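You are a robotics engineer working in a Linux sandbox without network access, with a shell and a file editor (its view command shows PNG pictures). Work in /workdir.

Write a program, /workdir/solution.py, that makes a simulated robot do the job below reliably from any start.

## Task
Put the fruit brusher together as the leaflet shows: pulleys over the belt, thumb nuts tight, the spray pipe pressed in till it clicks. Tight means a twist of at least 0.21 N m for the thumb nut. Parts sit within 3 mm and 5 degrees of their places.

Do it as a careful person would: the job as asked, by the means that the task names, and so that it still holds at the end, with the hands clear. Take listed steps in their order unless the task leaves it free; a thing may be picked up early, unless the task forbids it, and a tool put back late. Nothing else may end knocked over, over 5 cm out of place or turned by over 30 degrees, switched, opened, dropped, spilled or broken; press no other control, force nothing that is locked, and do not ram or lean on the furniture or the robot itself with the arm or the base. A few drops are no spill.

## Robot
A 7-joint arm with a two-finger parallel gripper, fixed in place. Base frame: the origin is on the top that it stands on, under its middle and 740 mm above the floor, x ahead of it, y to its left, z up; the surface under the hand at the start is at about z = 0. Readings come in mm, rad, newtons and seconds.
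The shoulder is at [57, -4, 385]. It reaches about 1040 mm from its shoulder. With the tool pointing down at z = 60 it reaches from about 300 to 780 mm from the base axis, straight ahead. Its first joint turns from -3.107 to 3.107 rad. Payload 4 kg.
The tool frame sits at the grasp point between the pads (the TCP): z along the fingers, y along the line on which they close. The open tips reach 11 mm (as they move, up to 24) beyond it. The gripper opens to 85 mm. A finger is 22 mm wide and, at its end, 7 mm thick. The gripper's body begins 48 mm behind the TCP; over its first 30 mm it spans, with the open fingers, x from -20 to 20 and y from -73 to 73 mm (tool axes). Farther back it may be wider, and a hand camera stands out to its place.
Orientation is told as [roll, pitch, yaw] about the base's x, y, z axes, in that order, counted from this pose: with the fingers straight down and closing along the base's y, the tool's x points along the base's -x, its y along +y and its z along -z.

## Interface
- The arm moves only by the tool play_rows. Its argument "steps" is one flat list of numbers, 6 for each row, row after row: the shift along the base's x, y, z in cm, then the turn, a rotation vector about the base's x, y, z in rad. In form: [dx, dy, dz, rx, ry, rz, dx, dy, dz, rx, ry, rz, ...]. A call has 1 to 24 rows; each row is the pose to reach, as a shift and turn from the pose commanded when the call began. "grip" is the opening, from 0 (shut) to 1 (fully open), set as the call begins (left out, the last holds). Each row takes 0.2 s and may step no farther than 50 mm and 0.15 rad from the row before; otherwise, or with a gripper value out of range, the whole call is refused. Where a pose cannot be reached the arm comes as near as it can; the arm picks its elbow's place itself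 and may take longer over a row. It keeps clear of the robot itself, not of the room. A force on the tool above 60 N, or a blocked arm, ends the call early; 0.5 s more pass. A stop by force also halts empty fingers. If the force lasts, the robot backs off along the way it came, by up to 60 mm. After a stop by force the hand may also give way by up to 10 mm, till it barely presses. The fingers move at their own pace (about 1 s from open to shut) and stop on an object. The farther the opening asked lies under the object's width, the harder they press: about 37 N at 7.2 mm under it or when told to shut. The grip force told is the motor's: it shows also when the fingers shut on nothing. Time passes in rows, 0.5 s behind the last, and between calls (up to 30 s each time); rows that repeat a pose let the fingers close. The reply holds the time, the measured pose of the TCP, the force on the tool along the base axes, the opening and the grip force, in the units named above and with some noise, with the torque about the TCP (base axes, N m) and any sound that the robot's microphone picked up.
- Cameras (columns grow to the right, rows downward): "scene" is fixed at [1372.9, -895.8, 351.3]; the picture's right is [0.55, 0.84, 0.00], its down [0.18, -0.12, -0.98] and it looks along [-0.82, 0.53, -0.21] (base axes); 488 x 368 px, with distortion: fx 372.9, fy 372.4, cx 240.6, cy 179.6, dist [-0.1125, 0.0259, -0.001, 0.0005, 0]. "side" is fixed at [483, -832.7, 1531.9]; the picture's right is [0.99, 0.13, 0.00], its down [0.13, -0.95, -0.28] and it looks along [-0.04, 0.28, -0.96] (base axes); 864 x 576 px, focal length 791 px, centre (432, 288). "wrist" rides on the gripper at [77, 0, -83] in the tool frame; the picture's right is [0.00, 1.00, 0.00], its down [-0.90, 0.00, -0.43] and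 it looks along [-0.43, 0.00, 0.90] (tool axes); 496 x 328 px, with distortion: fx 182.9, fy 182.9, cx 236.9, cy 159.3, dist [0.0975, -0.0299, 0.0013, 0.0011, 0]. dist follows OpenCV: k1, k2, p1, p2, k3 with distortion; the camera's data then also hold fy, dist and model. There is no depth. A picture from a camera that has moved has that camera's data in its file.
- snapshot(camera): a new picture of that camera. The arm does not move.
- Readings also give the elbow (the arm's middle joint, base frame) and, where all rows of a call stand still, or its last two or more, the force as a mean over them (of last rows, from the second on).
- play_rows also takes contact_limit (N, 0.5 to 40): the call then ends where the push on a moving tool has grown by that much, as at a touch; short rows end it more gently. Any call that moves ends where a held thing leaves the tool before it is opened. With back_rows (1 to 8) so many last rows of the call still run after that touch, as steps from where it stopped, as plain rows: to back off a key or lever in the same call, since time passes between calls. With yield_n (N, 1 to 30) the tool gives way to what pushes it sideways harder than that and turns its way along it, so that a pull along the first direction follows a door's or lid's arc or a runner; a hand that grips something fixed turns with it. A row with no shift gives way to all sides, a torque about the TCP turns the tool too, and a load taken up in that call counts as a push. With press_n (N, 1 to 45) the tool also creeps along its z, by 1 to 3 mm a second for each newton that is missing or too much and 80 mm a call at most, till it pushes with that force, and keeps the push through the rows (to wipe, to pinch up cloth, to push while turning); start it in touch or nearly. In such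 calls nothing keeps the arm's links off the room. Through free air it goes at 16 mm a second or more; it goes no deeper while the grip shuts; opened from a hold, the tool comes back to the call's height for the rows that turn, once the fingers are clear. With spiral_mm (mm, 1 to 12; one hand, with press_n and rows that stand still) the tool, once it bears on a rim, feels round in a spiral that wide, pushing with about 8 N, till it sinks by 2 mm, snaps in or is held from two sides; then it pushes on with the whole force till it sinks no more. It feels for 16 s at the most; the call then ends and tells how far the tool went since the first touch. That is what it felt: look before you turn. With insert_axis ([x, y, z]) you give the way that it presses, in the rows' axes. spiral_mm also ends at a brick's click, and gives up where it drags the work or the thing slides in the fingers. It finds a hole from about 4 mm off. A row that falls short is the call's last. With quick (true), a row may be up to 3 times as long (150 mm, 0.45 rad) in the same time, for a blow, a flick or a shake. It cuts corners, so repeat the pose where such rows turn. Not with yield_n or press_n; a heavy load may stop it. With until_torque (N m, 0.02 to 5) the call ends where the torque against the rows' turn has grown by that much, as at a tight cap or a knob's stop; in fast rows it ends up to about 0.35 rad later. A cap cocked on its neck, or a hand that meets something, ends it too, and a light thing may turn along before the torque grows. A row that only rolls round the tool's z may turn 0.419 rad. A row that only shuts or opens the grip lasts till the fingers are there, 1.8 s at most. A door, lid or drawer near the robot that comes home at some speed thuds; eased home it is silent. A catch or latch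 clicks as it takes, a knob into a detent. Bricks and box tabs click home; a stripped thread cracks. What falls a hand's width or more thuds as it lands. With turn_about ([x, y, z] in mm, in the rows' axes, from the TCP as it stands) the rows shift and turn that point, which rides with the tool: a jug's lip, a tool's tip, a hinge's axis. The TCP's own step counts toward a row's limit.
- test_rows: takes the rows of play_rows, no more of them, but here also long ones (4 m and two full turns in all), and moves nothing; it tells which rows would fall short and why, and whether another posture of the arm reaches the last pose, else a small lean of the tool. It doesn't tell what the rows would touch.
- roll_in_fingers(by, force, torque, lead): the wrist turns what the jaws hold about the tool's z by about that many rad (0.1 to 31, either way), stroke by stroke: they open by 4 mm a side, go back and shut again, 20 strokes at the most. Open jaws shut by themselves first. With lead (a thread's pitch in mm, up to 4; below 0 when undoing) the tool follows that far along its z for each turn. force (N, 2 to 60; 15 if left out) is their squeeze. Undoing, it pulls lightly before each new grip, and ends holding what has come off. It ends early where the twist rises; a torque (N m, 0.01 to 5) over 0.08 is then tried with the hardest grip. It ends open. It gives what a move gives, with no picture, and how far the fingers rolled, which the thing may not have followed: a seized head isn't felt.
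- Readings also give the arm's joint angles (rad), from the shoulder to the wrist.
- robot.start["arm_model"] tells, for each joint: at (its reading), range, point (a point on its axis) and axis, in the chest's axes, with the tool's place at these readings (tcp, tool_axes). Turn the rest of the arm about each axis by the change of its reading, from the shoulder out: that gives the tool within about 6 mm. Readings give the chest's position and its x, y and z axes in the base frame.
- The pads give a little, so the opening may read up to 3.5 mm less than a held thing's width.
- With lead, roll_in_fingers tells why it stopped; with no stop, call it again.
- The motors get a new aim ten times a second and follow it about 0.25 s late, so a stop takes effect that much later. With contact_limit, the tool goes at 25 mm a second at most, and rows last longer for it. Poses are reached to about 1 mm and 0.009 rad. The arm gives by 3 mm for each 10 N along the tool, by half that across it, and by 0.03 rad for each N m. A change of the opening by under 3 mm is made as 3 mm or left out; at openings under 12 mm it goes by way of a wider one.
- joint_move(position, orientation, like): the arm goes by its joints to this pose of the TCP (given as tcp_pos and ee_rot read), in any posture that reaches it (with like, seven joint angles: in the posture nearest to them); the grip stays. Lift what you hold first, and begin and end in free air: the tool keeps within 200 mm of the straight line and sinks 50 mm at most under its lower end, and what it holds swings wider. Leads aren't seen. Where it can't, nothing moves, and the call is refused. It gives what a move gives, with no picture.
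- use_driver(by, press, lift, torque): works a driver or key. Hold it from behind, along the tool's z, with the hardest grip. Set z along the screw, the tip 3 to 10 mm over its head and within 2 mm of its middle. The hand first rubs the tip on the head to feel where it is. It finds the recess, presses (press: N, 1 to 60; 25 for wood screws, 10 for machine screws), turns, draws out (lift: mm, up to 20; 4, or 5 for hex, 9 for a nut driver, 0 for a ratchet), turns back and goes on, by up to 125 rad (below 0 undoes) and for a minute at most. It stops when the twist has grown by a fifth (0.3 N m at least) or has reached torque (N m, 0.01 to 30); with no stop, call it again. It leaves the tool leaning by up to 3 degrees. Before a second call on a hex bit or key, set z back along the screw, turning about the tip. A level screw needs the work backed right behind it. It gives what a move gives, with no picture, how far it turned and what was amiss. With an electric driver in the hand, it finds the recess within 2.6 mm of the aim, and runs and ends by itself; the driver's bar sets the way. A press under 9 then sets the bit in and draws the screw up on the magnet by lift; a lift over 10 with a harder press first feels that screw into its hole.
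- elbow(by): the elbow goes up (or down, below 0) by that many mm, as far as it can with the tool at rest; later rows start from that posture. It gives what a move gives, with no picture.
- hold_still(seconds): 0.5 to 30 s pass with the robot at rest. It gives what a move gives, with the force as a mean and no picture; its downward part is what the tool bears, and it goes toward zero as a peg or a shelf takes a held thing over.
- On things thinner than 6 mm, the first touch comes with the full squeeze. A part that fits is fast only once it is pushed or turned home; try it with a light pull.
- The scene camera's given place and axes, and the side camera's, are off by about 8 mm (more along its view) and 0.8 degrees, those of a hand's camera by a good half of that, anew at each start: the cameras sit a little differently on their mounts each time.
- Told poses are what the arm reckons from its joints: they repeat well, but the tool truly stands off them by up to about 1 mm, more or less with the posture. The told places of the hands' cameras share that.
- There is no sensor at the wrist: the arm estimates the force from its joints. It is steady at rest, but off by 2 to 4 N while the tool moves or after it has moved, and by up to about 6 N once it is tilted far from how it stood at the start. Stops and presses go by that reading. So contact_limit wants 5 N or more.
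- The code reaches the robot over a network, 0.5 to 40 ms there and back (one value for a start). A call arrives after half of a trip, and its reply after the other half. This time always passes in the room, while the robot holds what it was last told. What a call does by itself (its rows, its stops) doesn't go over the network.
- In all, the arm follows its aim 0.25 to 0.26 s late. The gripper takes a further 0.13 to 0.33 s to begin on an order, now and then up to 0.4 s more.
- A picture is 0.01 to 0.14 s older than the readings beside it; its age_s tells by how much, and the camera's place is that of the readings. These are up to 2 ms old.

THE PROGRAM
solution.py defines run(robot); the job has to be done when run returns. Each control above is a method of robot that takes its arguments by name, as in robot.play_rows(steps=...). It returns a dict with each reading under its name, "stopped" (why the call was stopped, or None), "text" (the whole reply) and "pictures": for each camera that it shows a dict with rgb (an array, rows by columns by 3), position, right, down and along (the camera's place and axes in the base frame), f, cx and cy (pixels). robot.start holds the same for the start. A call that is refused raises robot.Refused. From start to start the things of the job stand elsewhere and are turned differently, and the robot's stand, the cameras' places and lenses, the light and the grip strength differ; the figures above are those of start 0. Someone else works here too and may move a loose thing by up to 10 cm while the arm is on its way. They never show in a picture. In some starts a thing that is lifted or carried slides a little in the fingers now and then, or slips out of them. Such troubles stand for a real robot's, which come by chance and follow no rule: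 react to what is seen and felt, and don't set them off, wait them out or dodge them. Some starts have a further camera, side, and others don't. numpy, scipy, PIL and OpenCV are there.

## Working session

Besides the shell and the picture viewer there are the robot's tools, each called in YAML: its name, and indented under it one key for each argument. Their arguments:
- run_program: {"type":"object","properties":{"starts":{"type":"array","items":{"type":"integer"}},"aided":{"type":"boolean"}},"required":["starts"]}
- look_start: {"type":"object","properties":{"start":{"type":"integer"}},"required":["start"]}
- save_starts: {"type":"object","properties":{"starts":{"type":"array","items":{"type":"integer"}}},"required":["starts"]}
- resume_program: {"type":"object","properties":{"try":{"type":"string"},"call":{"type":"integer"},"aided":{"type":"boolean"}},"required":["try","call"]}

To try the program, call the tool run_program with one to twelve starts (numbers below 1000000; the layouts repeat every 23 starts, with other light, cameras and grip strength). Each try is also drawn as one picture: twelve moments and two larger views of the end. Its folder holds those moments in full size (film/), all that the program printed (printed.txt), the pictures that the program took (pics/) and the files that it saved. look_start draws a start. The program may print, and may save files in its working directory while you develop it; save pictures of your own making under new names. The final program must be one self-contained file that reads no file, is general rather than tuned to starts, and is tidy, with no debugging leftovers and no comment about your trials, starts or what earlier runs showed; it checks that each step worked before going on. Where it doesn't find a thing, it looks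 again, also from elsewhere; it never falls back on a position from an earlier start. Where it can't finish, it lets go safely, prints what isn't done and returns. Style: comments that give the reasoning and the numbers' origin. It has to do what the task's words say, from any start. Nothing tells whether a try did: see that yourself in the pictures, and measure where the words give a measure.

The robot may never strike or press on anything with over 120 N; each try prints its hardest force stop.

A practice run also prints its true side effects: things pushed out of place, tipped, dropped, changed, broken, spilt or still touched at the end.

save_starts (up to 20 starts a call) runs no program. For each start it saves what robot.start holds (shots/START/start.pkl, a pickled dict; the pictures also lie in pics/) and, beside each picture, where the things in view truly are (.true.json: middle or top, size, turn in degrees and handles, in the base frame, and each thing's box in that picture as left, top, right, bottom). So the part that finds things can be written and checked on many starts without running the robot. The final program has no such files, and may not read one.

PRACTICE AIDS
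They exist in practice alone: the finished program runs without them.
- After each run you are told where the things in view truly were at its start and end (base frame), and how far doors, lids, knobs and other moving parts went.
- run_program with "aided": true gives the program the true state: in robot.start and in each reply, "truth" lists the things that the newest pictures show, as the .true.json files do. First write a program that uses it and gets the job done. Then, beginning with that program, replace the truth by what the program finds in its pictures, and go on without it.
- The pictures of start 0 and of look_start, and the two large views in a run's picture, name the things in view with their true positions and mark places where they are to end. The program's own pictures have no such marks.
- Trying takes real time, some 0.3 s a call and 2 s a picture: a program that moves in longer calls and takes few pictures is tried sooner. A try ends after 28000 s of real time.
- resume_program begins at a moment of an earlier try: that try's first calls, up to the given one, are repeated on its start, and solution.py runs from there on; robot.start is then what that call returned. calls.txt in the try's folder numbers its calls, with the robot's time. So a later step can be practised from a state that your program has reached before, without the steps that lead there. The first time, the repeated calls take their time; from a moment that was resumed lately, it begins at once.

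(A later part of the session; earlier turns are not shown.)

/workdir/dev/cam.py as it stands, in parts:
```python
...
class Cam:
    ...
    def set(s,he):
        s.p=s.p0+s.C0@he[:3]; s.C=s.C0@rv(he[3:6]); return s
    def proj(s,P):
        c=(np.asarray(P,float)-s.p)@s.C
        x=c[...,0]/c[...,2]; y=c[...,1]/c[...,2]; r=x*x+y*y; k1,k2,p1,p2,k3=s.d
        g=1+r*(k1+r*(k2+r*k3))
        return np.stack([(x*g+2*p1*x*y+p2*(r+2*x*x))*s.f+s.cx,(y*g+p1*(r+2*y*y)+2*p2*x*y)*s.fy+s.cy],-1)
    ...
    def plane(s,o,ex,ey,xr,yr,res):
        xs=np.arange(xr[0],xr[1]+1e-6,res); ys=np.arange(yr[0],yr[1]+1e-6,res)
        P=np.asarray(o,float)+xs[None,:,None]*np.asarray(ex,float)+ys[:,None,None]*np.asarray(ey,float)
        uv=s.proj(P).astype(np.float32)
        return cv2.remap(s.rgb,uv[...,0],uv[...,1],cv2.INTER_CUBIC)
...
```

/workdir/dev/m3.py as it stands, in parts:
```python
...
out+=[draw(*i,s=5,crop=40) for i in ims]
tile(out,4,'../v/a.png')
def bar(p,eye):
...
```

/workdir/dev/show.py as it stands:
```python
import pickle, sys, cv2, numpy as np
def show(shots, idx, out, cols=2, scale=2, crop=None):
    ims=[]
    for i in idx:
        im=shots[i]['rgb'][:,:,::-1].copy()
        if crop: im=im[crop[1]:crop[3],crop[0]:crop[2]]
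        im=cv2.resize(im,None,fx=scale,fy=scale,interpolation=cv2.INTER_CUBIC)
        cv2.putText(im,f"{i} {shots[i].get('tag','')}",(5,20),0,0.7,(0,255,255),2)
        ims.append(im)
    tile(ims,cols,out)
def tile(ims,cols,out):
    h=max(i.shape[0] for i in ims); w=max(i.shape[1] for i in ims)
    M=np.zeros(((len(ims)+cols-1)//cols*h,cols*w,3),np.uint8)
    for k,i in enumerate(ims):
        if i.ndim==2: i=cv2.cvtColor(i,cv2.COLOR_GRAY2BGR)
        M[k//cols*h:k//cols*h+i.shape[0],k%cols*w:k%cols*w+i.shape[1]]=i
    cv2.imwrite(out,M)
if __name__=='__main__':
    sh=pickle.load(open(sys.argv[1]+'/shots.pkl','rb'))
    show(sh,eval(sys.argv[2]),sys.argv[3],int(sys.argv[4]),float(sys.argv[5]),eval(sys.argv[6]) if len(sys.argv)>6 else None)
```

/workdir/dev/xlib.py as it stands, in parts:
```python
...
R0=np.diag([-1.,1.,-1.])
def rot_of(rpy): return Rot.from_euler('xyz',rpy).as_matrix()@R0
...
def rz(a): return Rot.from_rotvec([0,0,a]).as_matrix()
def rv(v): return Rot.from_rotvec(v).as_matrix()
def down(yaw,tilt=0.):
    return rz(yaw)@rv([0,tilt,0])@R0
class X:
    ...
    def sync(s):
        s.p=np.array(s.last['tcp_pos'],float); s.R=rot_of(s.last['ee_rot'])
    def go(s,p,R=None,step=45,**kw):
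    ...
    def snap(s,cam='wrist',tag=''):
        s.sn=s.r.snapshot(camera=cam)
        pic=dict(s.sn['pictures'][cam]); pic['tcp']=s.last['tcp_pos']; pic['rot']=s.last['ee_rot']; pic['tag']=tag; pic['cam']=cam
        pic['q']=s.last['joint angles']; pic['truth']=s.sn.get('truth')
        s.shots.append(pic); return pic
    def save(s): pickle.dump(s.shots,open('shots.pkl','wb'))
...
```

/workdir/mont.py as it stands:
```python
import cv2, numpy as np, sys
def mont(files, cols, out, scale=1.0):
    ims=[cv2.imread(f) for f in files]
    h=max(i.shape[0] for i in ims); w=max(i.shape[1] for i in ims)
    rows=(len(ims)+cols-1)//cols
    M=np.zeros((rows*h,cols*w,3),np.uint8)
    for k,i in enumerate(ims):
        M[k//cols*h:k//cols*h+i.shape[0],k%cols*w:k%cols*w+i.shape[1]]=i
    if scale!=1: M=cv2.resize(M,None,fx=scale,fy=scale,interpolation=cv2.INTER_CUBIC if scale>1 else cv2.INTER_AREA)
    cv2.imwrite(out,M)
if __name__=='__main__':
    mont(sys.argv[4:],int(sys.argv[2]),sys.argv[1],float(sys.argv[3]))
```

View /workdir/v/b.png

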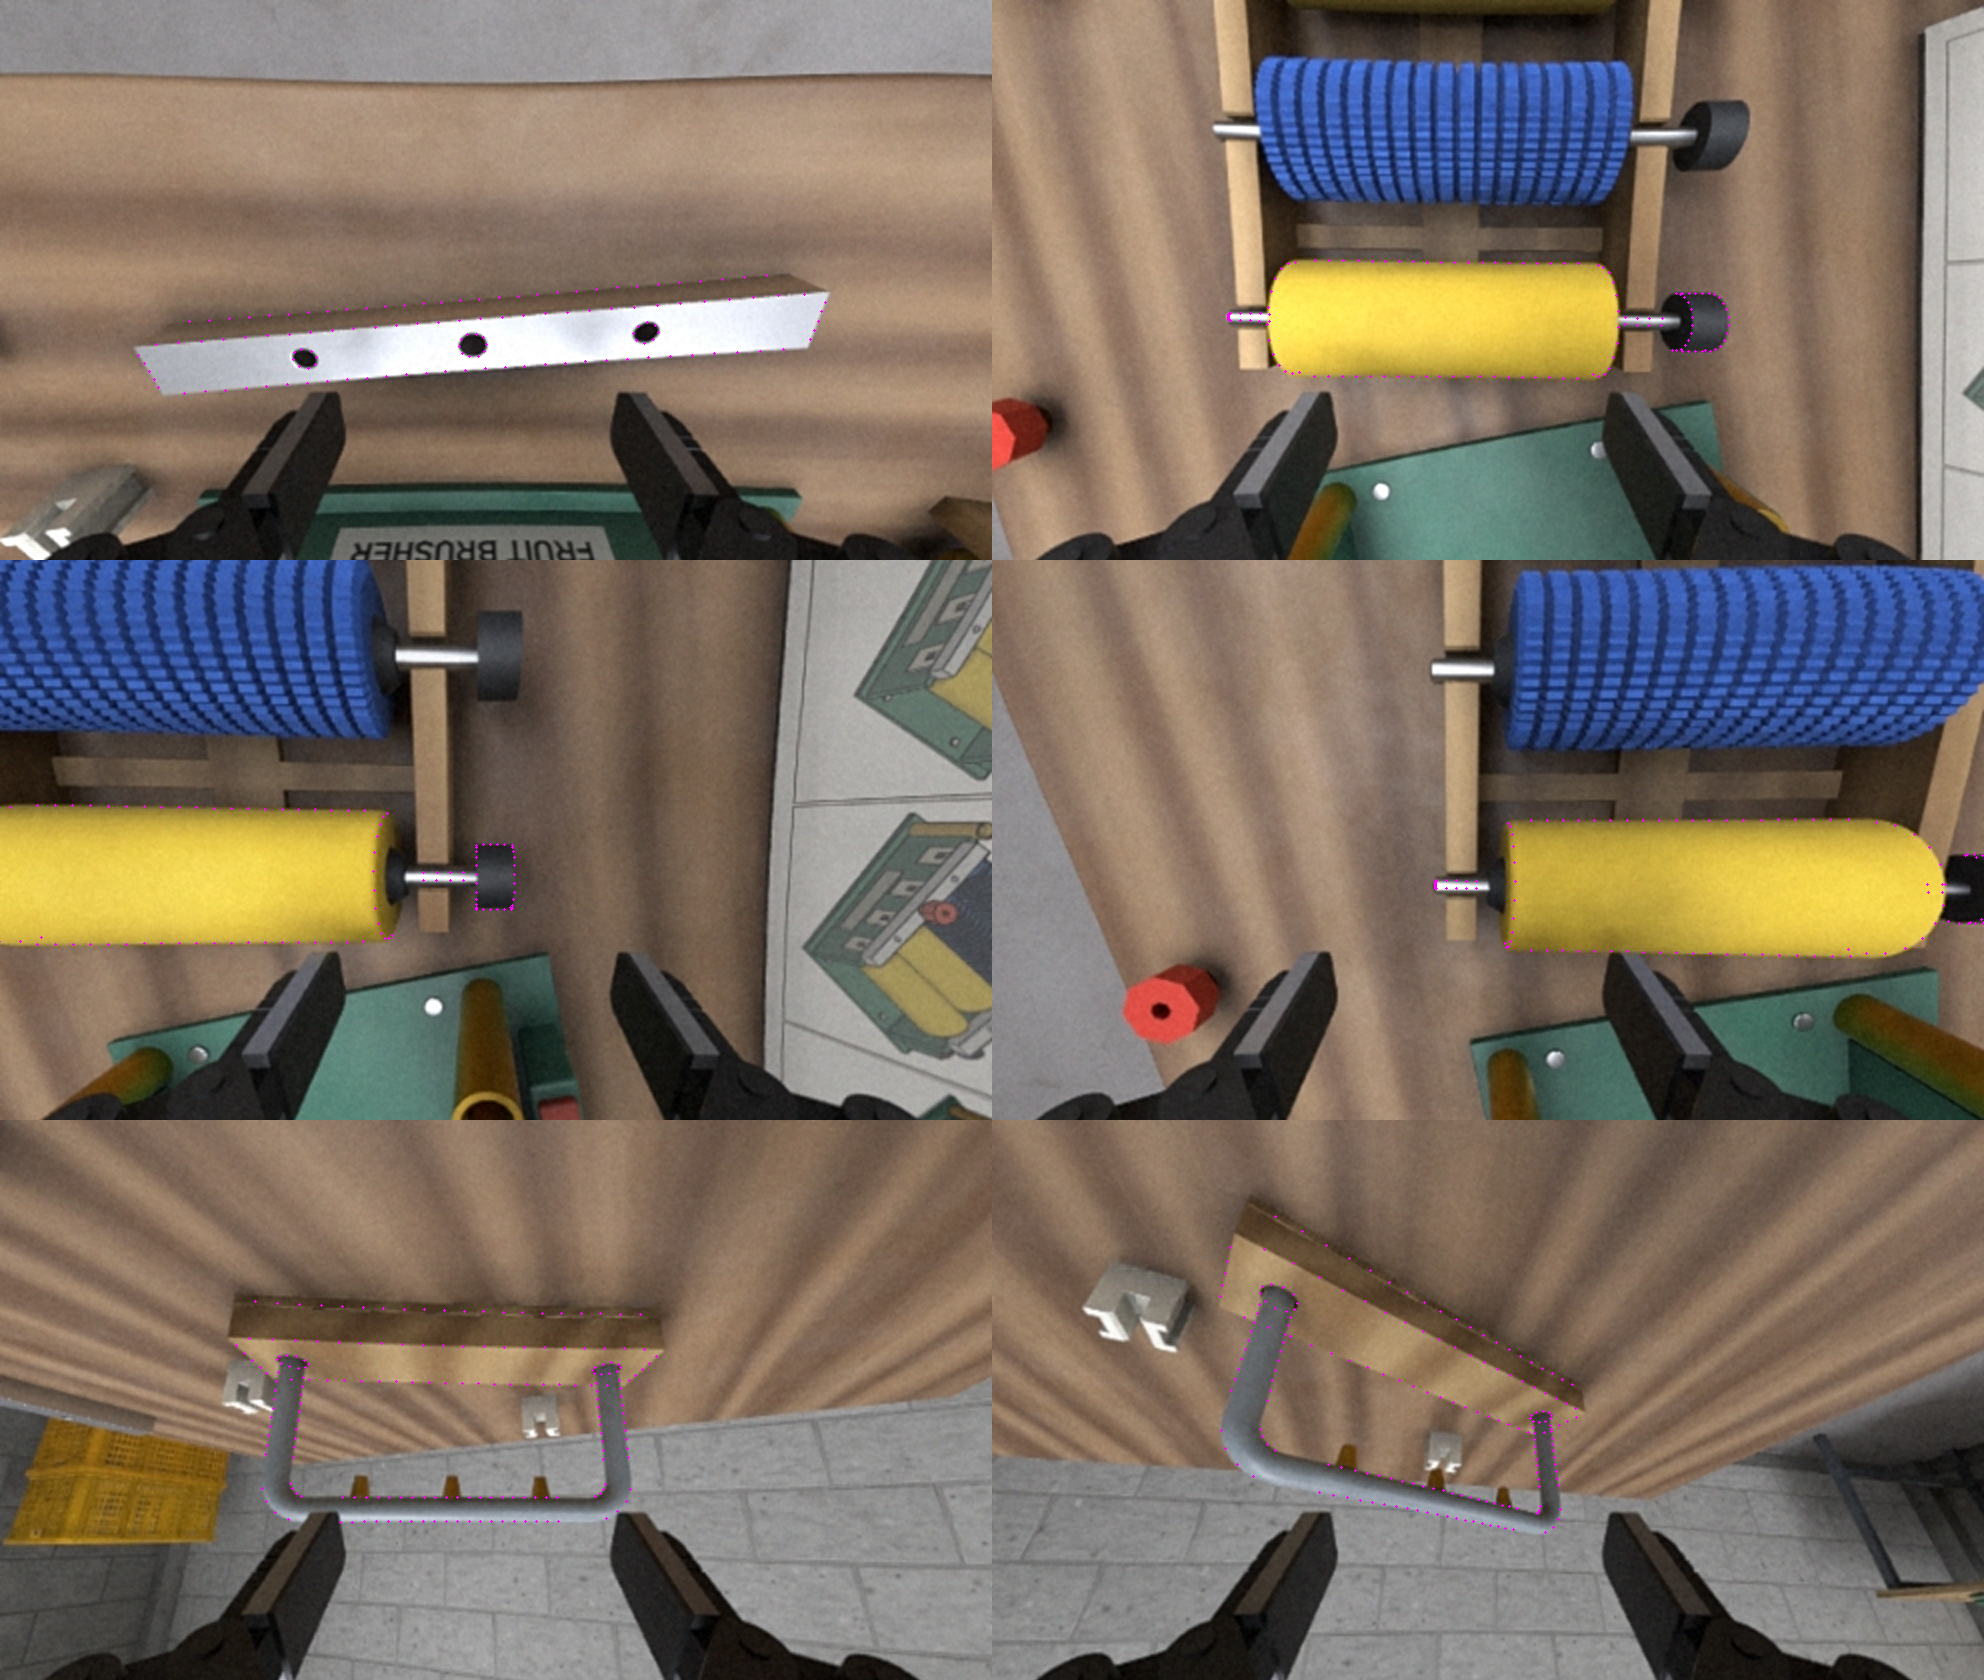

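```bash
cd /workdir/dev; cat > lay.py <<'E'
from cam import *
import json
from scipy.optimize import least_squares
from show import tile
def truth(s):
    allt=[]
    for c in ('side','scene','wrist'):
        t=json.load(open(f'../shots/{s}/pics/000_{c}.true.json'))['things']
        for a in t:
            if not any(a['centre']==b['centre'] for b in allt): allt.append(a)
    return allt
def sidecam(s):
    d=pickle.load(open(f'../shots/{s}/start.pkl','rb')); c=Cam(d['pictures']['side'])
    t=[a for a in json.load(open(f'../shots/{s}/pics/000_side.true.json'))['things'] if 'box' in a and ('block' in a['name'] or 'nut' in a['name'] or 'bar' in a['name'])]
    P=np.array([a['centre'] for a in t]); U=np.array([[(a['box'][0]+a['box'][2])/2-.5,(a['box'][1]+a['box'][3])/2-.5] for a in t])
    r=least_squares(lambda x:np.r_[(c.set(x).proj(P)-U).ravel(),x[:3]/10,x[3:]/0.02],np.zeros(6)); c.set(r.x); return c
if __name__=='__main__':
    ims=[]
    for s in range(23):
        T=truth(s); az=[np.degrees(np.arctan2(a['centre'][1],a['centre'][0]-60)) for a in T]
        print(s,int(min(az)),int(max(az)),end=' | ')
        c=sidecam(s); im=c.plane([0,0,10],[1,0,0],[0,-1,0],(-250,1100),(-800,800),4)[:,:,::-1].copy()
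        for r in (240,730): cv2.circle(im,(int(310/4),200),r//4,(255,255,0),1)
        cv2.putText(im,str(s),(5,20),0,.7,(0,0,255),2); ims.append(im)
    tile(ims,6,'../v/a.png')
E
python3 lay.py
```

```text
0 -99 -11 | 1 -54 32 | 2 -61 35 | 3 -74 33 | 4 -62 38 | 5 -81 29 | 6 -86 29 | 7 -44 40 | 8 -72 33 | 9 16 109 | 10 -53 30 | 11 -99 -7 | 12 18 110 | 13 -102 -16 | 14 -55 29 | 15 -47 37 | 16 -76 41 | 17 -82 33 | 18 -103 -7 | 19 -78 28 | 20 -69 38 | 21 -58 32 | 22 -90 32 | 
```

View /workdir/v/a.png

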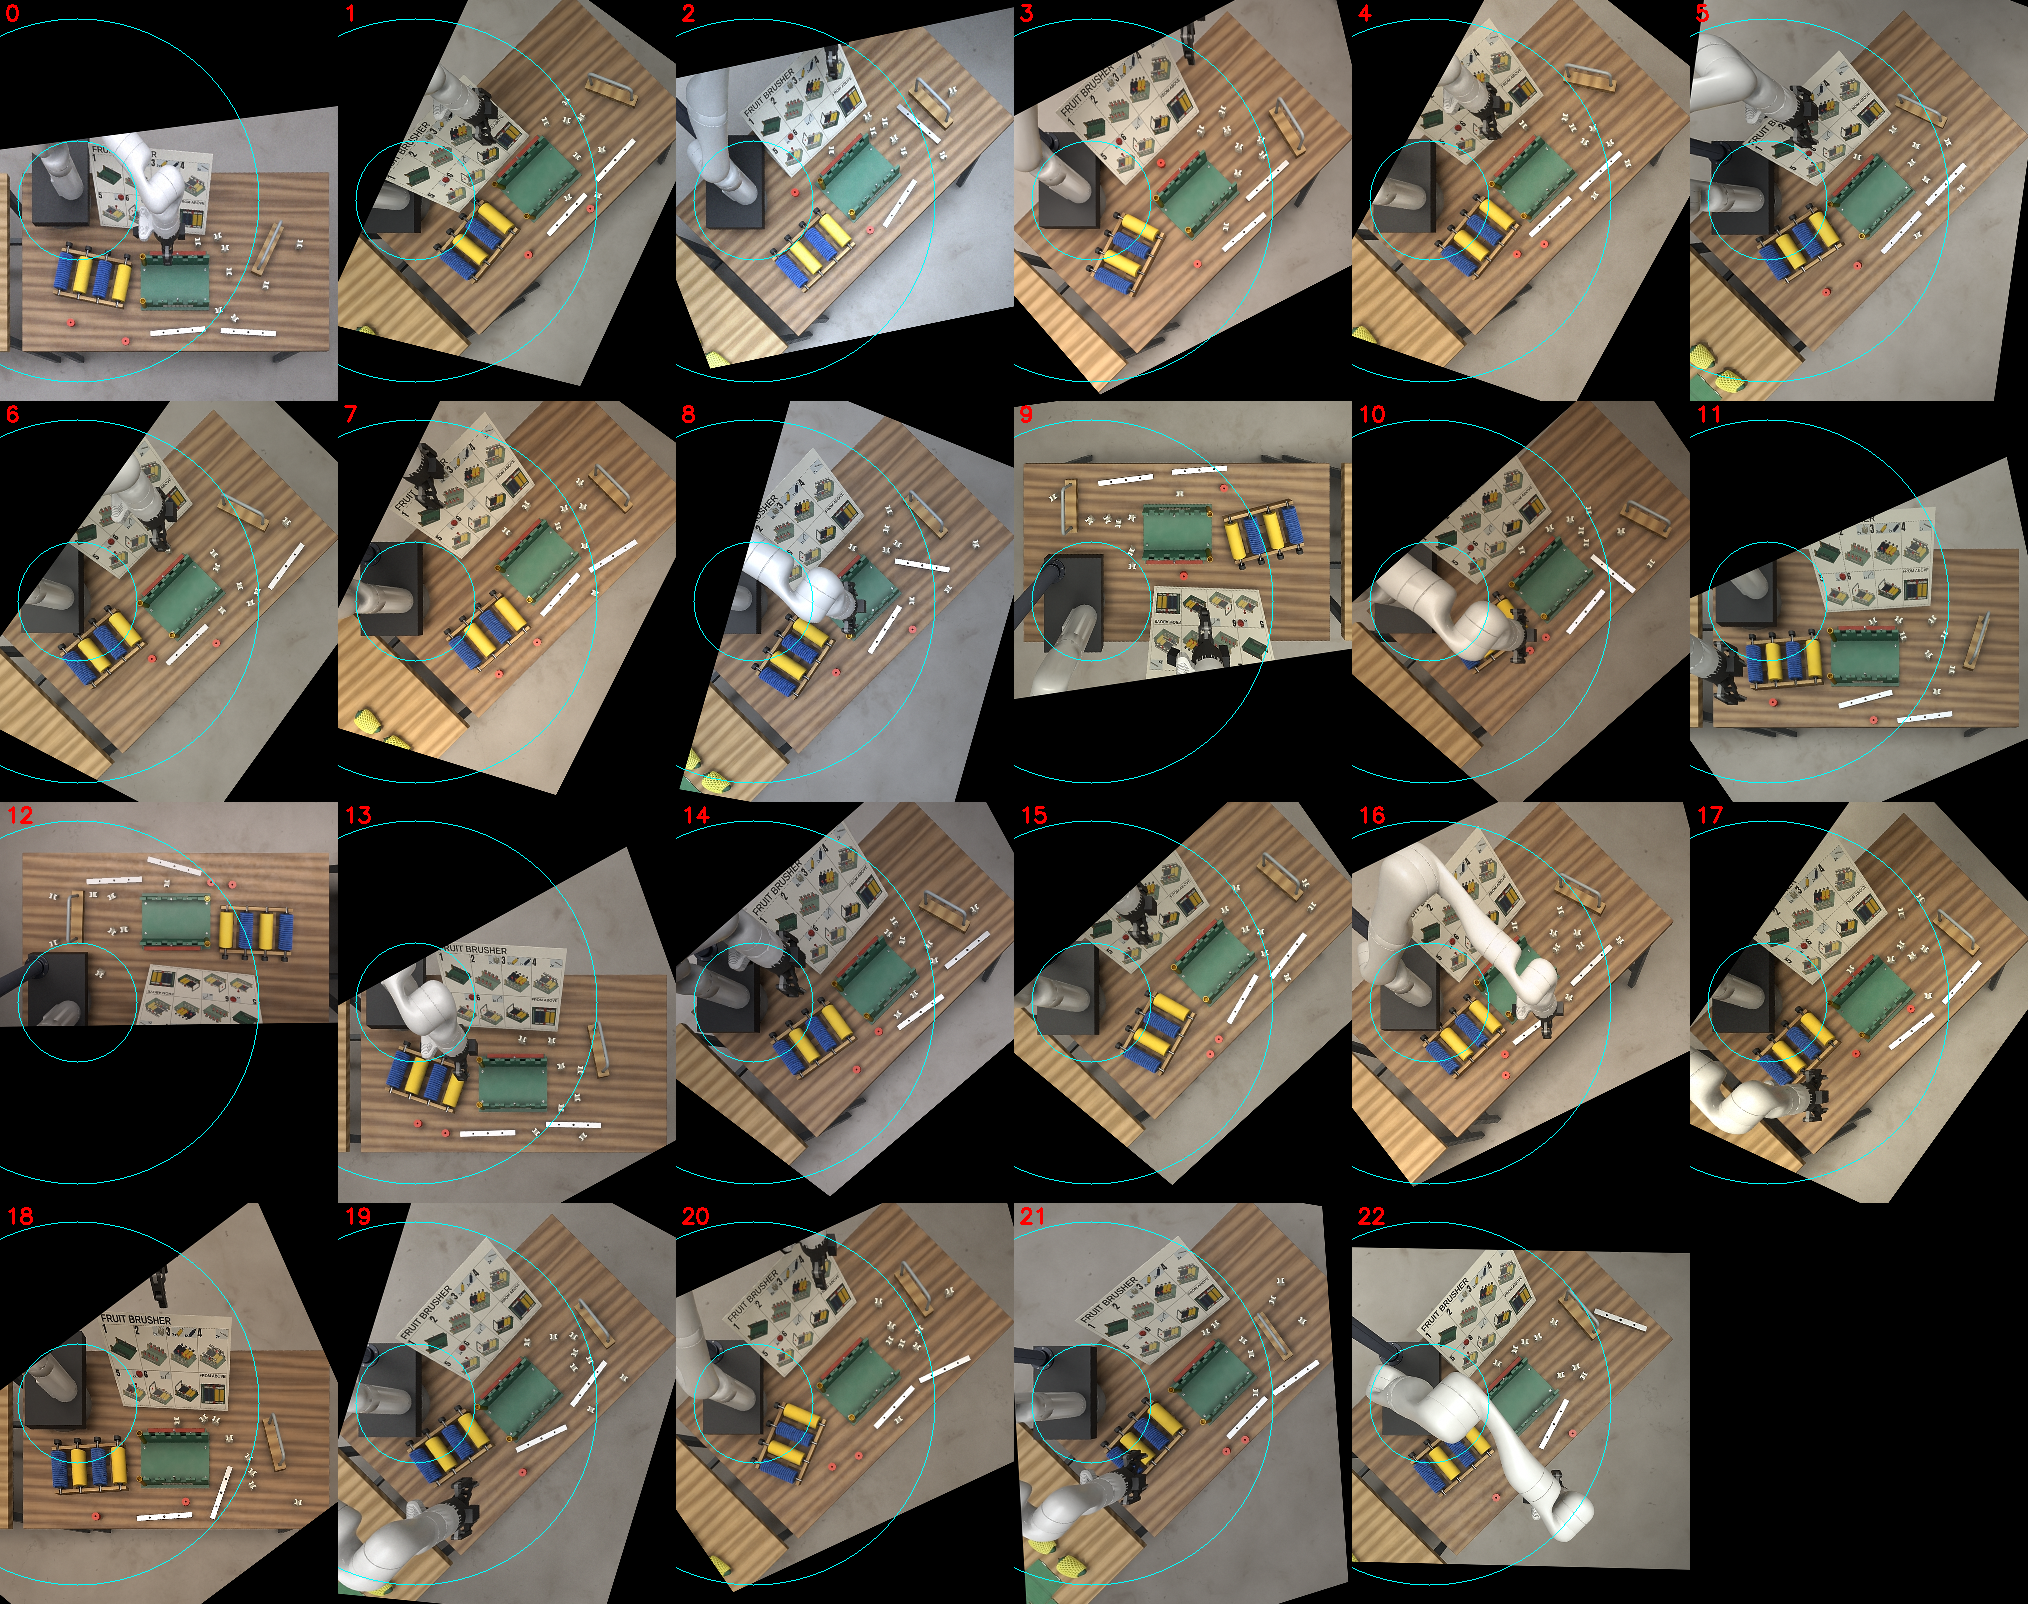

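```bash
cd /workdir; cat >> dev/xlib.py <<'E'
def cyl(p,R):
    az=np.arctan2(p[1],p[0]-60); Q=rz(-az)@R; z=Q[:,2]
    ax=np.cross([0,0,-1.],z); s=np.linalg.norm(ax); sw=ax/max(s,1e-9)*np.arctan2(s,-z[2])
    T=rv(-sw)@Q@R0.T
    return np.array([az,np.hypot(p[0]-60,p[1]),p[2],np.arctan2(T[1,0],T[0,0])%(2*np.pi),sw[0],sw[1]])
def uncyl(c):
    return np.array([60+c[1]*np.cos(c[0]),c[1]*np.sin(c[0]),c[2]]), rz(c[0])@rv([c[4],c[5],0])@rz(c[3])@R0
def swing(x,p,R):
    x.sync(); a=cyl(x.p,x.R); b=cyl(p,R)
    a[3]=np.pi+x.last['joint angles'][6]+((a[3]-np.pi-x.last['joint angles'][6]+np.pi)%(2*np.pi)-np.pi)
    n=1
    while True:
        ps=[uncyl(a+(b-a)*i/n) for i in range(n+1)]
        if all(np.linalg.norm(u[0]-v[0])<48 and Rot.from_matrix(u[1]@v[1].T).magnitude()<0.145 for u,v in zip(ps,ps[1:])): break
        n+=1
    ps=ps[1:]+ps[-1:]
    while ps:
        rows=[]
        for q,Q in ps[:24]: rows+=list((q-x.p)/10)+list(Rot.from_matrix(Q@x.R.T).as_rotvec())
        x.last=x.r.play_rows(steps=[float(v) for v in rows]); x.p,x.R=ps[:24][-1]; ps=ps[24:]
        if x.last['stopped'] or np.linalg.norm(x.p-x.last['tcp_pos'])>5: print('SHORT',x.p,x.last['text']); x.sync(); return
def ringpose(az,r,z,tau):
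    R=down(np.radians(az)+np.pi,np.radians(tau)); c=np.array([60+r*np.cos(np.radians(az)),r*np.sin(np.radians(az)),z])
    return c-R@np.array([77,0,-83.]),R
E
cat > dev/e4.py <<'E'
def run(robot):
    x=X(robot)
    for c,p in robot.start['pictures'].items():
        x.shots.append(dict(p,tag='start',cam=c))
    x.go([x.p[0],x.p[1],385])
    for az in (-85,-40,5,50,95):
        swing(x,*ringpose(az,430,470,5)); x.snap(tag='in%d'%az); print(az,x.last['joint angles'])
    for az in (70,35,0,-35,-70):
        swing(x,*ringpose(az,780,440,15)); x.snap(tag='out%d'%az); print(az,x.last['joint angles'])
    x.snap('side')
    x.save()
E
cat dev/xlib.py dev/e4.py > solution.py
```

```text
(no output)
```

run_program:
  starts: [2,12,14,15,22]

```text
start 2: the program ran to its end; ended at 33 s after 23 calls; force stops 0; side effects: none; picture: runs/008_start2/film.png
truly, at the start (base frame, mm): bearing block middle [584.0, 306.0, 15.0], turned 98.0 degrees; bearing block middle [537.0, 268.0, 15.0], turned -74.0 degrees; bearing block middle [515.0, 329.0, 15.0], turned -150.0 degrees; bearing block middle [659.0, 189.0, 15.0], turned 111.0 degrees; bearing block middle [852.0, 430.0, 15.0], turned 17.0 degrees; bearing block middle [815.0, 172.0, 15.0], turned -60.0 degrees; bearing block middle [372.0, 193.0, 15.0], turned -88.0 degrees; bearing block middle [620.0, 240.0, 15.0], turned 27.0 degrees; brush roller middle [324.0, -174.0, 33.0], turned 43.0 degrees; brush roller middle [211.0, -280.0, 33.0], turned 43.0 degrees; sponge roller middle [381.0, -120.0, 33.0], turned 43.0 degrees; sponge roller middle [268.0, -227.0, 33.0], turned 43.0 degrees; clamp bar middle [643.0, -13.0, 8.0], turned -124.0 degrees; clamp bar middle [719.0, 304.0, 8.0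], turned -42.0 degrees; thumb nut middle [226.0, 29.0, 12.0], turned -55.0 degrees; thumb nut middle [525.0, -120.0, 12.0], turned 178.0 degrees
truly, at the end (base frame, mm): bearing block middle [584.0, 306.0, 15.0], turned 98.0 degrees; bearing block middle [537.0, 268.0, 15.0], turned -74.0 degrees; bearing block middle [515.0, 329.0, 15.0], turned -150.0 degrees; bearing block middle [659.0, 189.0, 15.0], turned 111.0 degrees; bearing block middle [852.0, 430.0, 15.0], turned 17.0 degrees; bearing block middle [815.0, 172.0, 15.0], turned -60.0 degrees; bearing block middle [372.0, 193.0, 15.0], turned -88.0 degrees; bearing block middle [620.0, 240.0, 15.0], turned 27.0 degrees; brush roller middle [324.0, -174.0, 33.0], turned 43.0 degrees; brush roller middle [211.0, -280.0, 33.0], turned 43.0 degrees; sponge roller middle [381.0, -120.0, 33.0], turned 43.0 degrees; sponge roller middle [268.0, -227.0, 33.0], turned 43.0 degrees; clamp bar middle [643.0, -13.0, 8.0], turned -124.0 degrees; clamp bar middle [719.0, 304.0, 8.0], turned -42.0 degrees; thumb nut middle [226.0, 29.0, 12.0], turned -55.0 degrees; thumb nut middle [525.0, -120.0, 12.0], turned 178.0 degrees
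-85 [-0.483, 0.15, 1.161, 1.869, -0.169, 1.133, 0.216]
-40 [-0.003, 0.103, 0.771, 1.868, -0.082, 1.114, 0.103]
5 [0.503, 0.091, 0.463, 1.862, -0.051, 1.108, 0.066]
50 [0.906, 0.099, 0.042, 1.845, -0.005, 1.117, 0.007]
95 [1.314, 0.11, -0.379, 1.841, 0.049, 1.107, -0.047]
70 [1.155, 0.93, -0.215, 0.649, 0.188, 1.314, -0.066]
35 [0.572, 0.918, -0.12, 0.665, 0.103, 1.304, -0.033]
0 [-0.005, 0.913, -0.017, 0.67, 0.019, 1.299, -0.007]
-35 [-0.59, 0.902, 0.08, 0.691, -0.073, 1.285, 0.026]
-70 [-1.166, 0.916, 0.182, 0.661, -0.155, 1.312, 0.058]

start 12: the program ran to its end; ended at 27 s after 22 calls; force stops 0; side effects: none; picture: runs/008_start12/film.png
truly, at the start (base frame, mm): bearing block middle [199.0, 425.0, 15.0], turned -153.0 degrees; bearing block middle [248.0, 295.0, 15.0], turned -175.0 degrees; bearing block middle [127.0, 433.0, 15.0], turned 0.0 degrees; bearing block middle [201.0, 286.0, 15.0], turned 143.0 degrees; bearing block middle [-31.0, 425.0, 15.0], turned 164.0 degrees; bearing block middle [152.0, 119.0, 15.0], turned 150.0 degrees; bearing block middle [417.0, 477.0, 15.0], turned 86.0 degrees; bearing block middle [-30.0, 240.0, 15.0], turned 18.0 degrees; brush roller middle [727.0, 284.0, 33.0], turned 178.0 degrees; brush roller middle [883.0, 278.0, 33.0], turned 178.0 degrees; sponge roller middle [650.0, 287.0, 33.0], turned 178.0 degrees; sponge roller middle [805.0, 281.0, 33.0], turned 178.0 degrees; clamp bar middle [446.0, 545.0, 8.0], turned 165.0 degrees; clamp bar middle [206.0, 488.0, 8.0], turned -177.0 degrees; thumb nut middle [676.0, 472.0, 12.0], turned 124.0 degrees; thumb nut middle [592.0, 481.0, 12.0], turned -67.0 degrees
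truly, at the end (base frame, mm): bearing block middle [199.0, 425.0, 15.0], turned -153.0 degrees; bearing block middle [248.0, 295.0, 15.0], turned -175.0 degrees; bearing block middle [127.0, 433.0, 15.0], turned 0.0 degrees; bearing block middle [201.0, 286.0, 15.0], turned 143.0 degrees; bearing block middle [-31.0, 425.0, 15.0], turned 164.0 degrees; bearing block middle [152.0, 119.0, 15.0], turned 150.0 degrees; bearing block middle [417.0, 477.0, 15.0], turned 86.0 degrees; bearing block middle [-30.0, 240.0, 15.0], turned 18.0 degrees; brush roller middle [727.0, 284.0, 33.0], turned 178.0 degrees; brush roller middle [883.0, 278.0, 33.0], turned 178.0 degrees; sponge roller middle [650.0, 287.0, 33.0], turned 178.0 degrees; sponge roller middle [805.0, 281.0, 33.0], turned 178.0 degrees; clamp bar middle [446.0, 545.0, 8.0], turned 165.0 degrees; clamp bar middle [206.0, 488.0, 8.0], turned -177.0 degrees; thumb nut middle [676.0, 472.0, 12.0], turned 124.0 degrees; thumb nut middle [592.0, 481.0, 12.0], turned -67.0 degrees
-85 [-2.243, 0.176, -0.876, 1.822, 0.161, 1.124, -0.162]
-40 [-1.635, 0.246, -1.138, 1.822, 0.267, 1.141, -0.284]
5 [-0.953, 0.323, -1.312, 1.82, 0.358, 1.168, -0.372]
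50 [-0.187, 0.377, -1.396, 1.822, 0.426, 1.192, -0.456]
95 [0.586, 0.407, -1.443, 1.824, 0.468, 1.21, -0.497]
70 [0.995, 1.031, -0.911, 0.646, 0.822, 1.415, -0.272]
35 [0.384, 1.026, -0.892, 0.649, 0.799, 1.403, -0.276]
0 [-0.215, 1.005, -0.813, 0.66, 0.728, 1.382, -0.244]
-35 [-0.81, 1.002, -0.761, 0.646, 0.681, 1.382, -0.241]
-70 [-1.408, 0.984, -0.693, 0.656, 0.621, 1.361, -0.218]

start 14: the program ran to its end; ended at 29 s after 24 calls; force stops 0; side effects: none; picture: runs/008_start14/film.png
truly, at the start (base frame, mm): bearing block middle [601.0, 269.0, 15.0], turned -36.0 degrees; bearing block middle [637.0, -52.0, 15.0], turned -129.0 degrees; bearing block middle [759.0, 224.0, 15.0], turned -131.0 degrees; bearing block middle [702.0, 28.0, 15.0], turned -137.0 degrees; bearing block middle [940.0, 367.0, 15.0], turned -150.0 degrees; bearing block middle [655.0, 240.0, 15.0], turned 80.0 degrees; bearing block middle [781.0, 161.0, 15.0], turned -171.0 degrees; bearing block middle [623.0, 316.0, 15.0], turned 124.0 degrees; brush roller middle [333.0, -122.0, 33.0], turned 36.0 degrees; brush roller middle [207.0, -214.0, 33.0], turned 36.0 degrees; sponge roller middle [396.0, -77.0, 33.0], turned 36.0 degrees; sponge roller middle [270.0, -168.0, 33.0], turned 36.0 degrees; clamp bar middle [727.0, -39.0, 8.0], turned -144.0 degrees; clamp bar middle [913.0, 208.0, 8.0], turned -141.0 degrees; thumb nut middle [561.0, -117.0, 12.0], turned 142.0 degrees; thumb nut middle [473.0, -268.0, 12.0], turned -155.0 degrees
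truly, at the end (base frame, mm): bearing block middle [601.0, 269.0, 15.0], turned -36.0 degrees; bearing block middle [637.0, -52.0, 15.0], turned -129.0 degrees; bearing block middle [759.0, 224.0, 15.0], turned -131.0 degrees; bearing block middle [702.0, 28.0, 15.0], turned -137.0 degrees; bearing block middle [940.0, 367.0, 15.0], turned -150.0 degrees; bearing block middle [655.0, 240.0, 15.0], turned 80.0 degrees; bearing block middle [781.0, 161.0, 15.0], turned -171.0 degrees; bearing block middle [623.0, 316.0, 15.0], turned 124.0 degrees; brush roller middle [333.0, -122.0, 33.0], turned 36.0 degrees; brush roller middle [207.0, -214.0, 33.0], turned 36.0 degrees; sponge roller middle [396.0, -77.0, 33.0], turned 36.0 degrees; sponge roller middle [270.0, -168.0, 33.0], turned 36.0 degrees; clamp bar middle [727.0, -39.0, 8.0], turned -144.0 degrees; clamp bar middle [913.0, 208.0, 8.0], turned -141.0 degrees; thumb nut middle [561.0, -117.0, 12.0], turned 142.0 degrees; thumb nut middle [473.0, -268.0, 12.0], turned -155.0 degrees
1.878, 0.393, 1.175, -0.407]
elbow: [195.1, 1.1, 784.0]
out of reach, approached as far as the arm can: row 3 (row 3: joint 1 at its end (1 is at the shoulder); short by 46.0 mm and 0.122 rad)
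joints allow a turn about the tool's z of: [2.618, -3.491]
chest position: [-0.2, 0.1, 384.8]
chest axes: [[1.0, 0.0001, 0.0], [-0.0001, 1.0, 0.0], [0.0, 0.0, 1.0]]
95 [3.06, -0.339, 1.639, 1.878, 0.393, 1.175, -0.407]
SHORT [308.68479303 683.25585342 339.89908995] time_s: 16.7
tcp_pos: [213.3, 329.0, 382.1]
ee_rot: [-0.003, 0.092, -2.006]
wrist_force: [0.6, -0.3, -0.9]
ft_torque: [0.08, 0.05, 0.11]
grip_width: 85.3
grasp_force: 0.0
joint angles: [3.068, -0.344, 1.646, 1.871, 0.394, 1.178, -0.407]
elbow: [196.0, 2.1, 782.9]
out of reach, approached as far as the arm can: row 1 (row 1: joint 1 at its end (1 is at the shoulder); short by 44.0 mm and 0.017 rad)
joints allow a turn about the tool's z of: [2.618, -3.665]
chest position: [-0.2, 0.1, 384.8]
chest axes: [[1.0, 0.0, 0.0], [0.0, 1.0, 0.0], [0.0, 0.0, 1.0]]
70 [3.068, -0.344, 1.646, 1.871, 0.394, 1.178, -0.407]
SHORT [655.61011411 417.05069174 339.89908995] time_s: 17.4
tcp_pos: [215.7, 330.2, 381.8]
ee_rot: [-0.002, 0.105, -2.005]
wrist_force: [-1.2, -0.5, -0.6]
ft_torque: [0.08, -0.23, 0.14]
grip_width: 85.3
grasp_force: 0.1
joint angles: [3.058, -0.342, 1.641, 1.874, 0.4, 1.164, -0.403]
elbow: [195.1, 1.0, 783.2]
out of reach, approached as far as the arm can: row 1 (row 1: joint 1 at its end (1 is at the shoulder); short by 35.0 mm and 0.052 rad)
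joints allow a turn about the tool's z of: [2.618, -3.665]
chest position: [-0.2, 0.1, 384.8]
chest axes: [[1.0, 0.0, 0.0], [0.0, 1.0, 0.0], [0.0, 0.0, 1.0]]
35 [3.058, -0.342, 1.641, 1.874, 0.4, 1.164, -0.403]
SHORT [787.10569212   0.         339.89908995] time_s: 18.5
tcp_pos: [236.3, 333.8, 381.3]
ee_rot: [-0.009, 0.112, -2.051]
wrist_force: [-0.6, -0.5, 1.1]
ft_torque: [-0.05, -0.14, 0.0]
grip_width: 85.3
grasp_force: 0.1
joint angles: [3.065, -0.476, 1.56, 1.85, 0.546, 1.229, -0.559]
elbow: [247.9, -3.0, 762.1]
out of reach, approached as far as the arm can: row 1 (row 1: joint 1 at its end (1 is at the shoulder); short by 9.0 mm and 0.017 rad)
joints allow a turn about the tool's z of: [2.618, -3.665]
chest position: [-0.2, 0.1, 384.8]
chest axes: [[1.0, 0.0, 0.0], [0.0, 1.0, 0.0], [0.0, 0.0, 1.0]]
0 [3.065, -0.476, 1.56, 1.85, 0.546, 1.229, -0.559]
-35 [2.238, -1.025, 2.168, 0.703, 0.86, 1.401, -0.271]
-70 [1.634, -1.012, 2.227, 0.705, 0.806, 1.384, -0.258]

start 15: the program ran to its end; ended at 32 s after 23 calls; force stops 0; side effects: none; picture: runs/008_start15/film.png
truly, at the start (base frame, mm): bearing block middle [638.0, 450.0, 15.0], turned -173.0 degrees; bearing block middle [913.0, 469.0, 15.0], turned -59.0 degrees; bearing block middle [594.0, 364.0, 15.0], turned 21.0 degrees; bearing block middle [751.0, 192.0, 15.0], turned 11.0 degrees; bearing block middle [840.0, 96.0, 15.0], turned 115.0 degrees; bearing block middle [734.0, 278.0, 15.0], turned -2.0 degrees; bearing block middle [675.0, 287.0, 15.0], turned -162.0 degrees; bearing block middle [938.0, 377.0, 15.0], turned -127.0 degrees; brush roller middle [340.0, -85.0, 33.0], turned 61.0 degrees; brush roller middle [263.0, -221.0, 33.0], turned 61.0 degrees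; sponge roller middle [378.0, -17.0, 33.0], turned 61.0 degrees; sponge roller middle [301.0, -153.0, 33.0], turned 61.0 degrees; clamp bar middle [663.0, 13.0, 8.0], turned 60.0 degrees; clamp bar middle [845.0, 186.0, 8.0], turned 52.0 degrees; thumb nut middle [568.0, -147.0, 12.0], turned -32.0 degrees; thumb nut middle [534.0, -206.0, 12.0], turned 103.0 degrees
truly, at the end (base frame, mm): bearing block middle [638.0, 450.0, 15.0], turned -173.0 degrees; bearing block middle [913.0, 469.0, 15.0], turned -59.0 degrees; bearing block middle [594.0, 364.0, 15.0], turned 21.0 degrees; bearing block middle [751.0, 192.0, 15.0], turned 11.0 degrees; bearing block middle [840.0, 96.0, 15.0], turned 115.0 degrees; bearing block middle [734.0, 278.0, 15.0], turned -2.0 degrees; bearing block middle [675.0, 287.0, 15.0], turned -162.0 degrees; bearing block middle [938.0, 377.0, 15.0], turned -127.0 degrees; brush roller middle [340.0, -85.0, 33.0], turned 61.0 degrees; brush roller middle [263.0, -221.0, 33.0], turned 61.0 degrees; sponge roller middle [378.0, -17.0, 33.0], turned 61.0 degrees; sponge roller middle [301.0, -153.0, 33.0], turned 61.0 degrees; clamp bar middle [663.0, 13.0, 8.0], turned 60.0 degrees; clamp bar middle [845.0, 186.0, 8.0], turned 52.0 degrees; thumb nut middle [568.0, -147.0, 12.0], turned -32.0 degrees; thumb nut middle [534.0, -206.0, 12.0], turned 103.0 degrees
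-85 [-1.025, 0.096, 0.517, 1.859, -0.059, 1.117, 0.077]
-40 [-0.564, 0.096, 0.143, 1.85, -0.009, 1.108, 0.009]
5 [-0.122, 0.103, -0.222, 1.845, 0.023, 1.108, -0.019]
50 [0.283, 0.145, -0.665, 1.827, 0.105, 1.117, -0.108]
95 [0.819, 0.197, -0.983, 1.824, 0.195, 1.131, -0.206]
70 [1.049, 0.972, -0.611, 0.658, 0.539, 1.342, -0.188]
35 [0.456, 0.965, -0.553, 0.653, 0.492, 1.342, -0.176]
0 [-0.129, 0.944, -0.452, 0.665, 0.405, 1.321, -0.147]
-35 [-0.73, 0.939, -0.398, 0.667, 0.346, 1.314, -0.126]
-70 [-1.312, 0.935, -0.3, 0.653, 0.257, 1.318, -0.091]

start 22: the program ran to its end; ended at 28 s after 22 calls; force stops 0; side effects: none; picture: runs/008_start22/film.png
truly, at the start (base frame, mm): bearing block middle [440.0, 241.0, 15.0], turned -178.0 degrees; bearing block middle [642.0, 142.0, 15.0], turned 16.0 degrees; bearing block middle [581.0, 110.0, 15.0], turned -171.0 degrees; bearing block middle [556.0, 320.0, 15.0], turned -25.0 degrees; bearing block middle [490.0, 261.0, 15.0], turned -155.0 degrees; bearing block middle [672.0, 107.0, 15.0], turned -122.0 degrees; bearing block middle [399.0, 211.0, 15.0], turned -108.0 degrees; bearing block middle [331.0, 157.0, 15.0], turned -23.0 degrees; brush roller middle [178.0, -180.0, 33.0], turned 40.0 degrees; brush roller middle [59.0, -281.0, 33.0], turned 40.0 degrees; sponge roller middle [238.0, -130.0, 33.0], turned 40.0 degrees; sponge roller middle [118.0, -231.0, 33.0], turned 40.0 degrees; clamp bar middle [555.0, -84.0, 8.0], turned 62.0 degrees; clamp bar middle [821.0, 332.0, 8.0], turned 160.0 degrees; thumb nut middle [629.0, -121.0, 12.0], turned -74.0 degrees; thumb nut middle [325.0, -375.0, 12.0], turned -89.0 degrees
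truly, at the end (base frame, mm): bearing block middle [440.0, 241.0, 15.0], turned -178.0 degrees; bearing block middle [642.0, 142.0, 15.0], turned 16.0 degrees; bearing block middle [581.0, 110.0, 15.0], turned -171.0 degrees; bearing block middle [556.0, 320.0, 15.0], turned -25.0 degrees; bearing block middle [490.0, 261.0, 15.0], turned -155.0 degrees; bearing block middle [672.0, 107.0, 15.0], turned -122.0 degrees; bearing block middle [399.0, 211.0, 15.0], turned -108.0 degrees; bearing block middle [331.0, 157.0, 15.0], turned -23.0 degrees; brush roller middle [178.0, -180.0, 33.0], turned 40.0 degrees; brush roller middle [59.0, -281.0, 33.0], turned 40.0 degrees; sponge roller middle [238.0, -130.0, 33.0], turned 40.0 degrees; sponge roller middle [118.0, -231.0, 33.0], turned 40.0 degrees; clamp bar middle [555.0, -84.0, 8.0], turned 62.0 degrees; clamp bar middle [821.0, 332.0, 8.0], turned 160.0 degrees; thumb nut middle [629.0, -121.0, 12.0], turned -74.0 degrees; thumb nut middle [325.0, -375.0, 12.0], turned -89.0 degrees
-85 [-1.487, 0.096, -0.005, 1.848, 0.005, 1.11, -0.003]
-40 [-1.004, 0.113, -0.333, 1.836, 0.042, 1.114, -0.04]
5 [-0.555, 0.152, -0.728, 1.827, 0.119, 1.119, -0.127]
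50 [-0.016, 0.213, -1.051, 1.827, 0.218, 1.127, -0.23]
95 [0.644, 0.302, -1.274, 1.822, 0.34, 1.164, -0.356]
70 [1.011, 1.011, -0.808, 0.648, 0.723, 1.386, -0.244]
35 [0.41, 0.995, -0.749, 0.658, 0.668, 1.368, -0.232]
0 [-0.187, 0.981, -0.677, 0.661, 0.599, 1.351, -0.211]
-35 [-0.78, 0.974, -0.609, 0.653, 0.541, 1.353, -0.192]
-70 [-1.375, 0.963, -0.545, 0.654, 0.483, 1.337, -0.169]
```

```bash
cd /workdir; ls runs
```

```text
002_start1
004_start0
005_start0
006_start0
007_start0
008_start12
008_start14
008_start15
008_start2
008_start22
```

```bash
cd /workdir/dev; cat > k1.py <<'E'
from cam import *
np.set_printoptions(precision=3,suppress=True,linewidth=200)
def mk(m):
    A=np.array(m['axis']); A/=np.linalg.norm(A,axis=1)[:,None]; Pt=np.array(m['point'])+[0,0,384.8]
    def fk(q):
        R=np.eye(3); t=np.zeros(3); ax=[]; pt=[]
        for i in range(7):
            ax.append(R@A[i]); pt.append(R@Pt[i]+t)
            Ri=rv(A[i]*(q[i]-m['at'][i])); t=t+R@(Pt[i]-Ri@Pt[i]); R=R@Ri
        return R@(np.array(m['tcp'])+[0,0,384.8])+t, R@np.array(m['tool_axes']).T,np.array(ax),np.array(pt)
    return fk
for s in (12,15,2):
    m=pickle.load(open(f'../shots/{s}/start.pkl','rb'))['arm_model']; fk=mk(m)
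    if s==12: print(fk(np.zeros(7)))
    sh=[a for a in pickle.load(open(f'../runs/008_start{s}/shots.pkl','rb')) if 'q' in a][:10]
    for a,b in zip(sh,sh[1:]):
        q=np.array(a['q']); ca=cyl(np.array(a['tcp']),rot_of(a['rot'])); cb=cyl(np.array(b['tcp']),rot_of(b['rot']))
        for t in np.r_[np.linspace(0,1,30),1,1]:
            p,R=uncyl(ca+(cb-ca)*t); p0,R0_,ax,pt=fk(q)
            J=np.r_[np.cross(ax,p0-pt).T/1000,ax.T]; e=np.r_[(p-p0)/1000,Rot.from_matrix(R@R0_.T).as_rotvec()]
            q=q+np.linalg.pinv(J)@e
        print(s,q-b['q'])
E
python3 k1.py; cd ..; python3 dev/show.py runs/008_start12 "[3,4,5,6,7,8,9,10]" v/a.png 4 1;  python3 dev/show.py runs/008_start15 "[3,4,5,6,7,9,10,11]" v/b.png 4 1; python3 mont.py v/a.png 1 1 v/a.png v/b.png
```

```text
(array([  59.865,    1.396, 1429.484]), array([[-1., -0., -0.],
       [ 0., -1.,  0.],
       [-0.,  0.,  1.]]), array([[ 0.,  0.,  1.],
       [ 0.,  1.,  0.],
       [-0., -0., -1.],
       [ 0.,  1., -0.],
       [ 0., -0., -1.],
       [ 0.,  1., -0.],
       [ 0., -0., -1.]]), array([[  60.   ,    0.   ,  256.5  ],
       [  60.019,   -5.367,  384.8  ],
       [  60.016,  -11.724,  595.163],
       [  59.985,   -5.356,  805.588],
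       [  59.983,    0.994, 1014.083],
       [  59.933,    1.24 , 1119.984],
       [  59.926,    1.368, 1287.484]]))
12 [-0.01   0.006 -0.016  0.001  0.009  0.003 -0.011]
12 [ 0.001  0.002 -0.002 -0.     0.002  0.001 -0.002]
12 [-0.    -0.001  0.002  0.    -0.002  0.     0.003]
12 [-0.002 -0.    -0.003  0.002  0.    -0.001 -0.002]
12 [-0.003  0.004 -0.021  0.001  0.02   0.005 -0.007]
12 [ 0.006 -0.005  0.029  0.    -0.027 -0.006  0.008]
12 [-0.005  0.006 -0.028  0.001  0.025  0.006 -0.008]
12 [ 0.002 -0.002  0.01  -0.    -0.009 -0.001  0.002]
12 [-0.002  0.002 -0.006  0.001  0.007  0.    -0.004]
15 [-0.013 -0.    -0.015  0.     0.003 -0.001 -0.003]
15 [-0.014 -0.    -0.014 -0.001  0.     0.     0.   ]
15 [ 0.055 -0.009  0.065  0.003 -0.014 -0.002  0.015]
15 [-0.012  0.006 -0.017 -0.001  0.008  0.001 -0.009]
15 [-0.003  0.002 -0.014  0.001  0.014  0.002 -0.005]
15 [ 0.005 -0.002  0.017 -0.002 -0.016 -0.001  0.006]
15 [-0.006  0.004 -0.024  0.001  0.023  0.001 -0.009]
15 [ 0.006 -0.003  0.023  0.001 -0.019 -0.004  0.007]
15 [-0.006  0.002 -0.016  0.     0.013  0.    -0.004]
2 [ 0.029  0.002  0.034  0.    -0.004  0.     0.007]
2 [-0.066 -0.001 -0.072  0.     0.007 -0.002 -0.01 ]
2 [ 0.034 -0.     0.037  0.    -0.005 -0.001  0.006]
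2 [ 0.033 -0.003  0.037  0.002 -0.004 -0.002  0.004]
2 [ 0.014 -0.004  0.05   0.004 -0.046 -0.004  0.017]
2 [-0.002  0.001 -0.008 -0.004  0.006  0.003 -0.002]
2 [-0.003 -0.    -0.008 -0.001  0.006 -0.001 -0.001]
2 [-0.001 -0.    -0.005  0.002  0.005 -0.003 -0.001]
2 [-0.002  0.    -0.005  0.001  0.003 -0.001 -0.   ]
```

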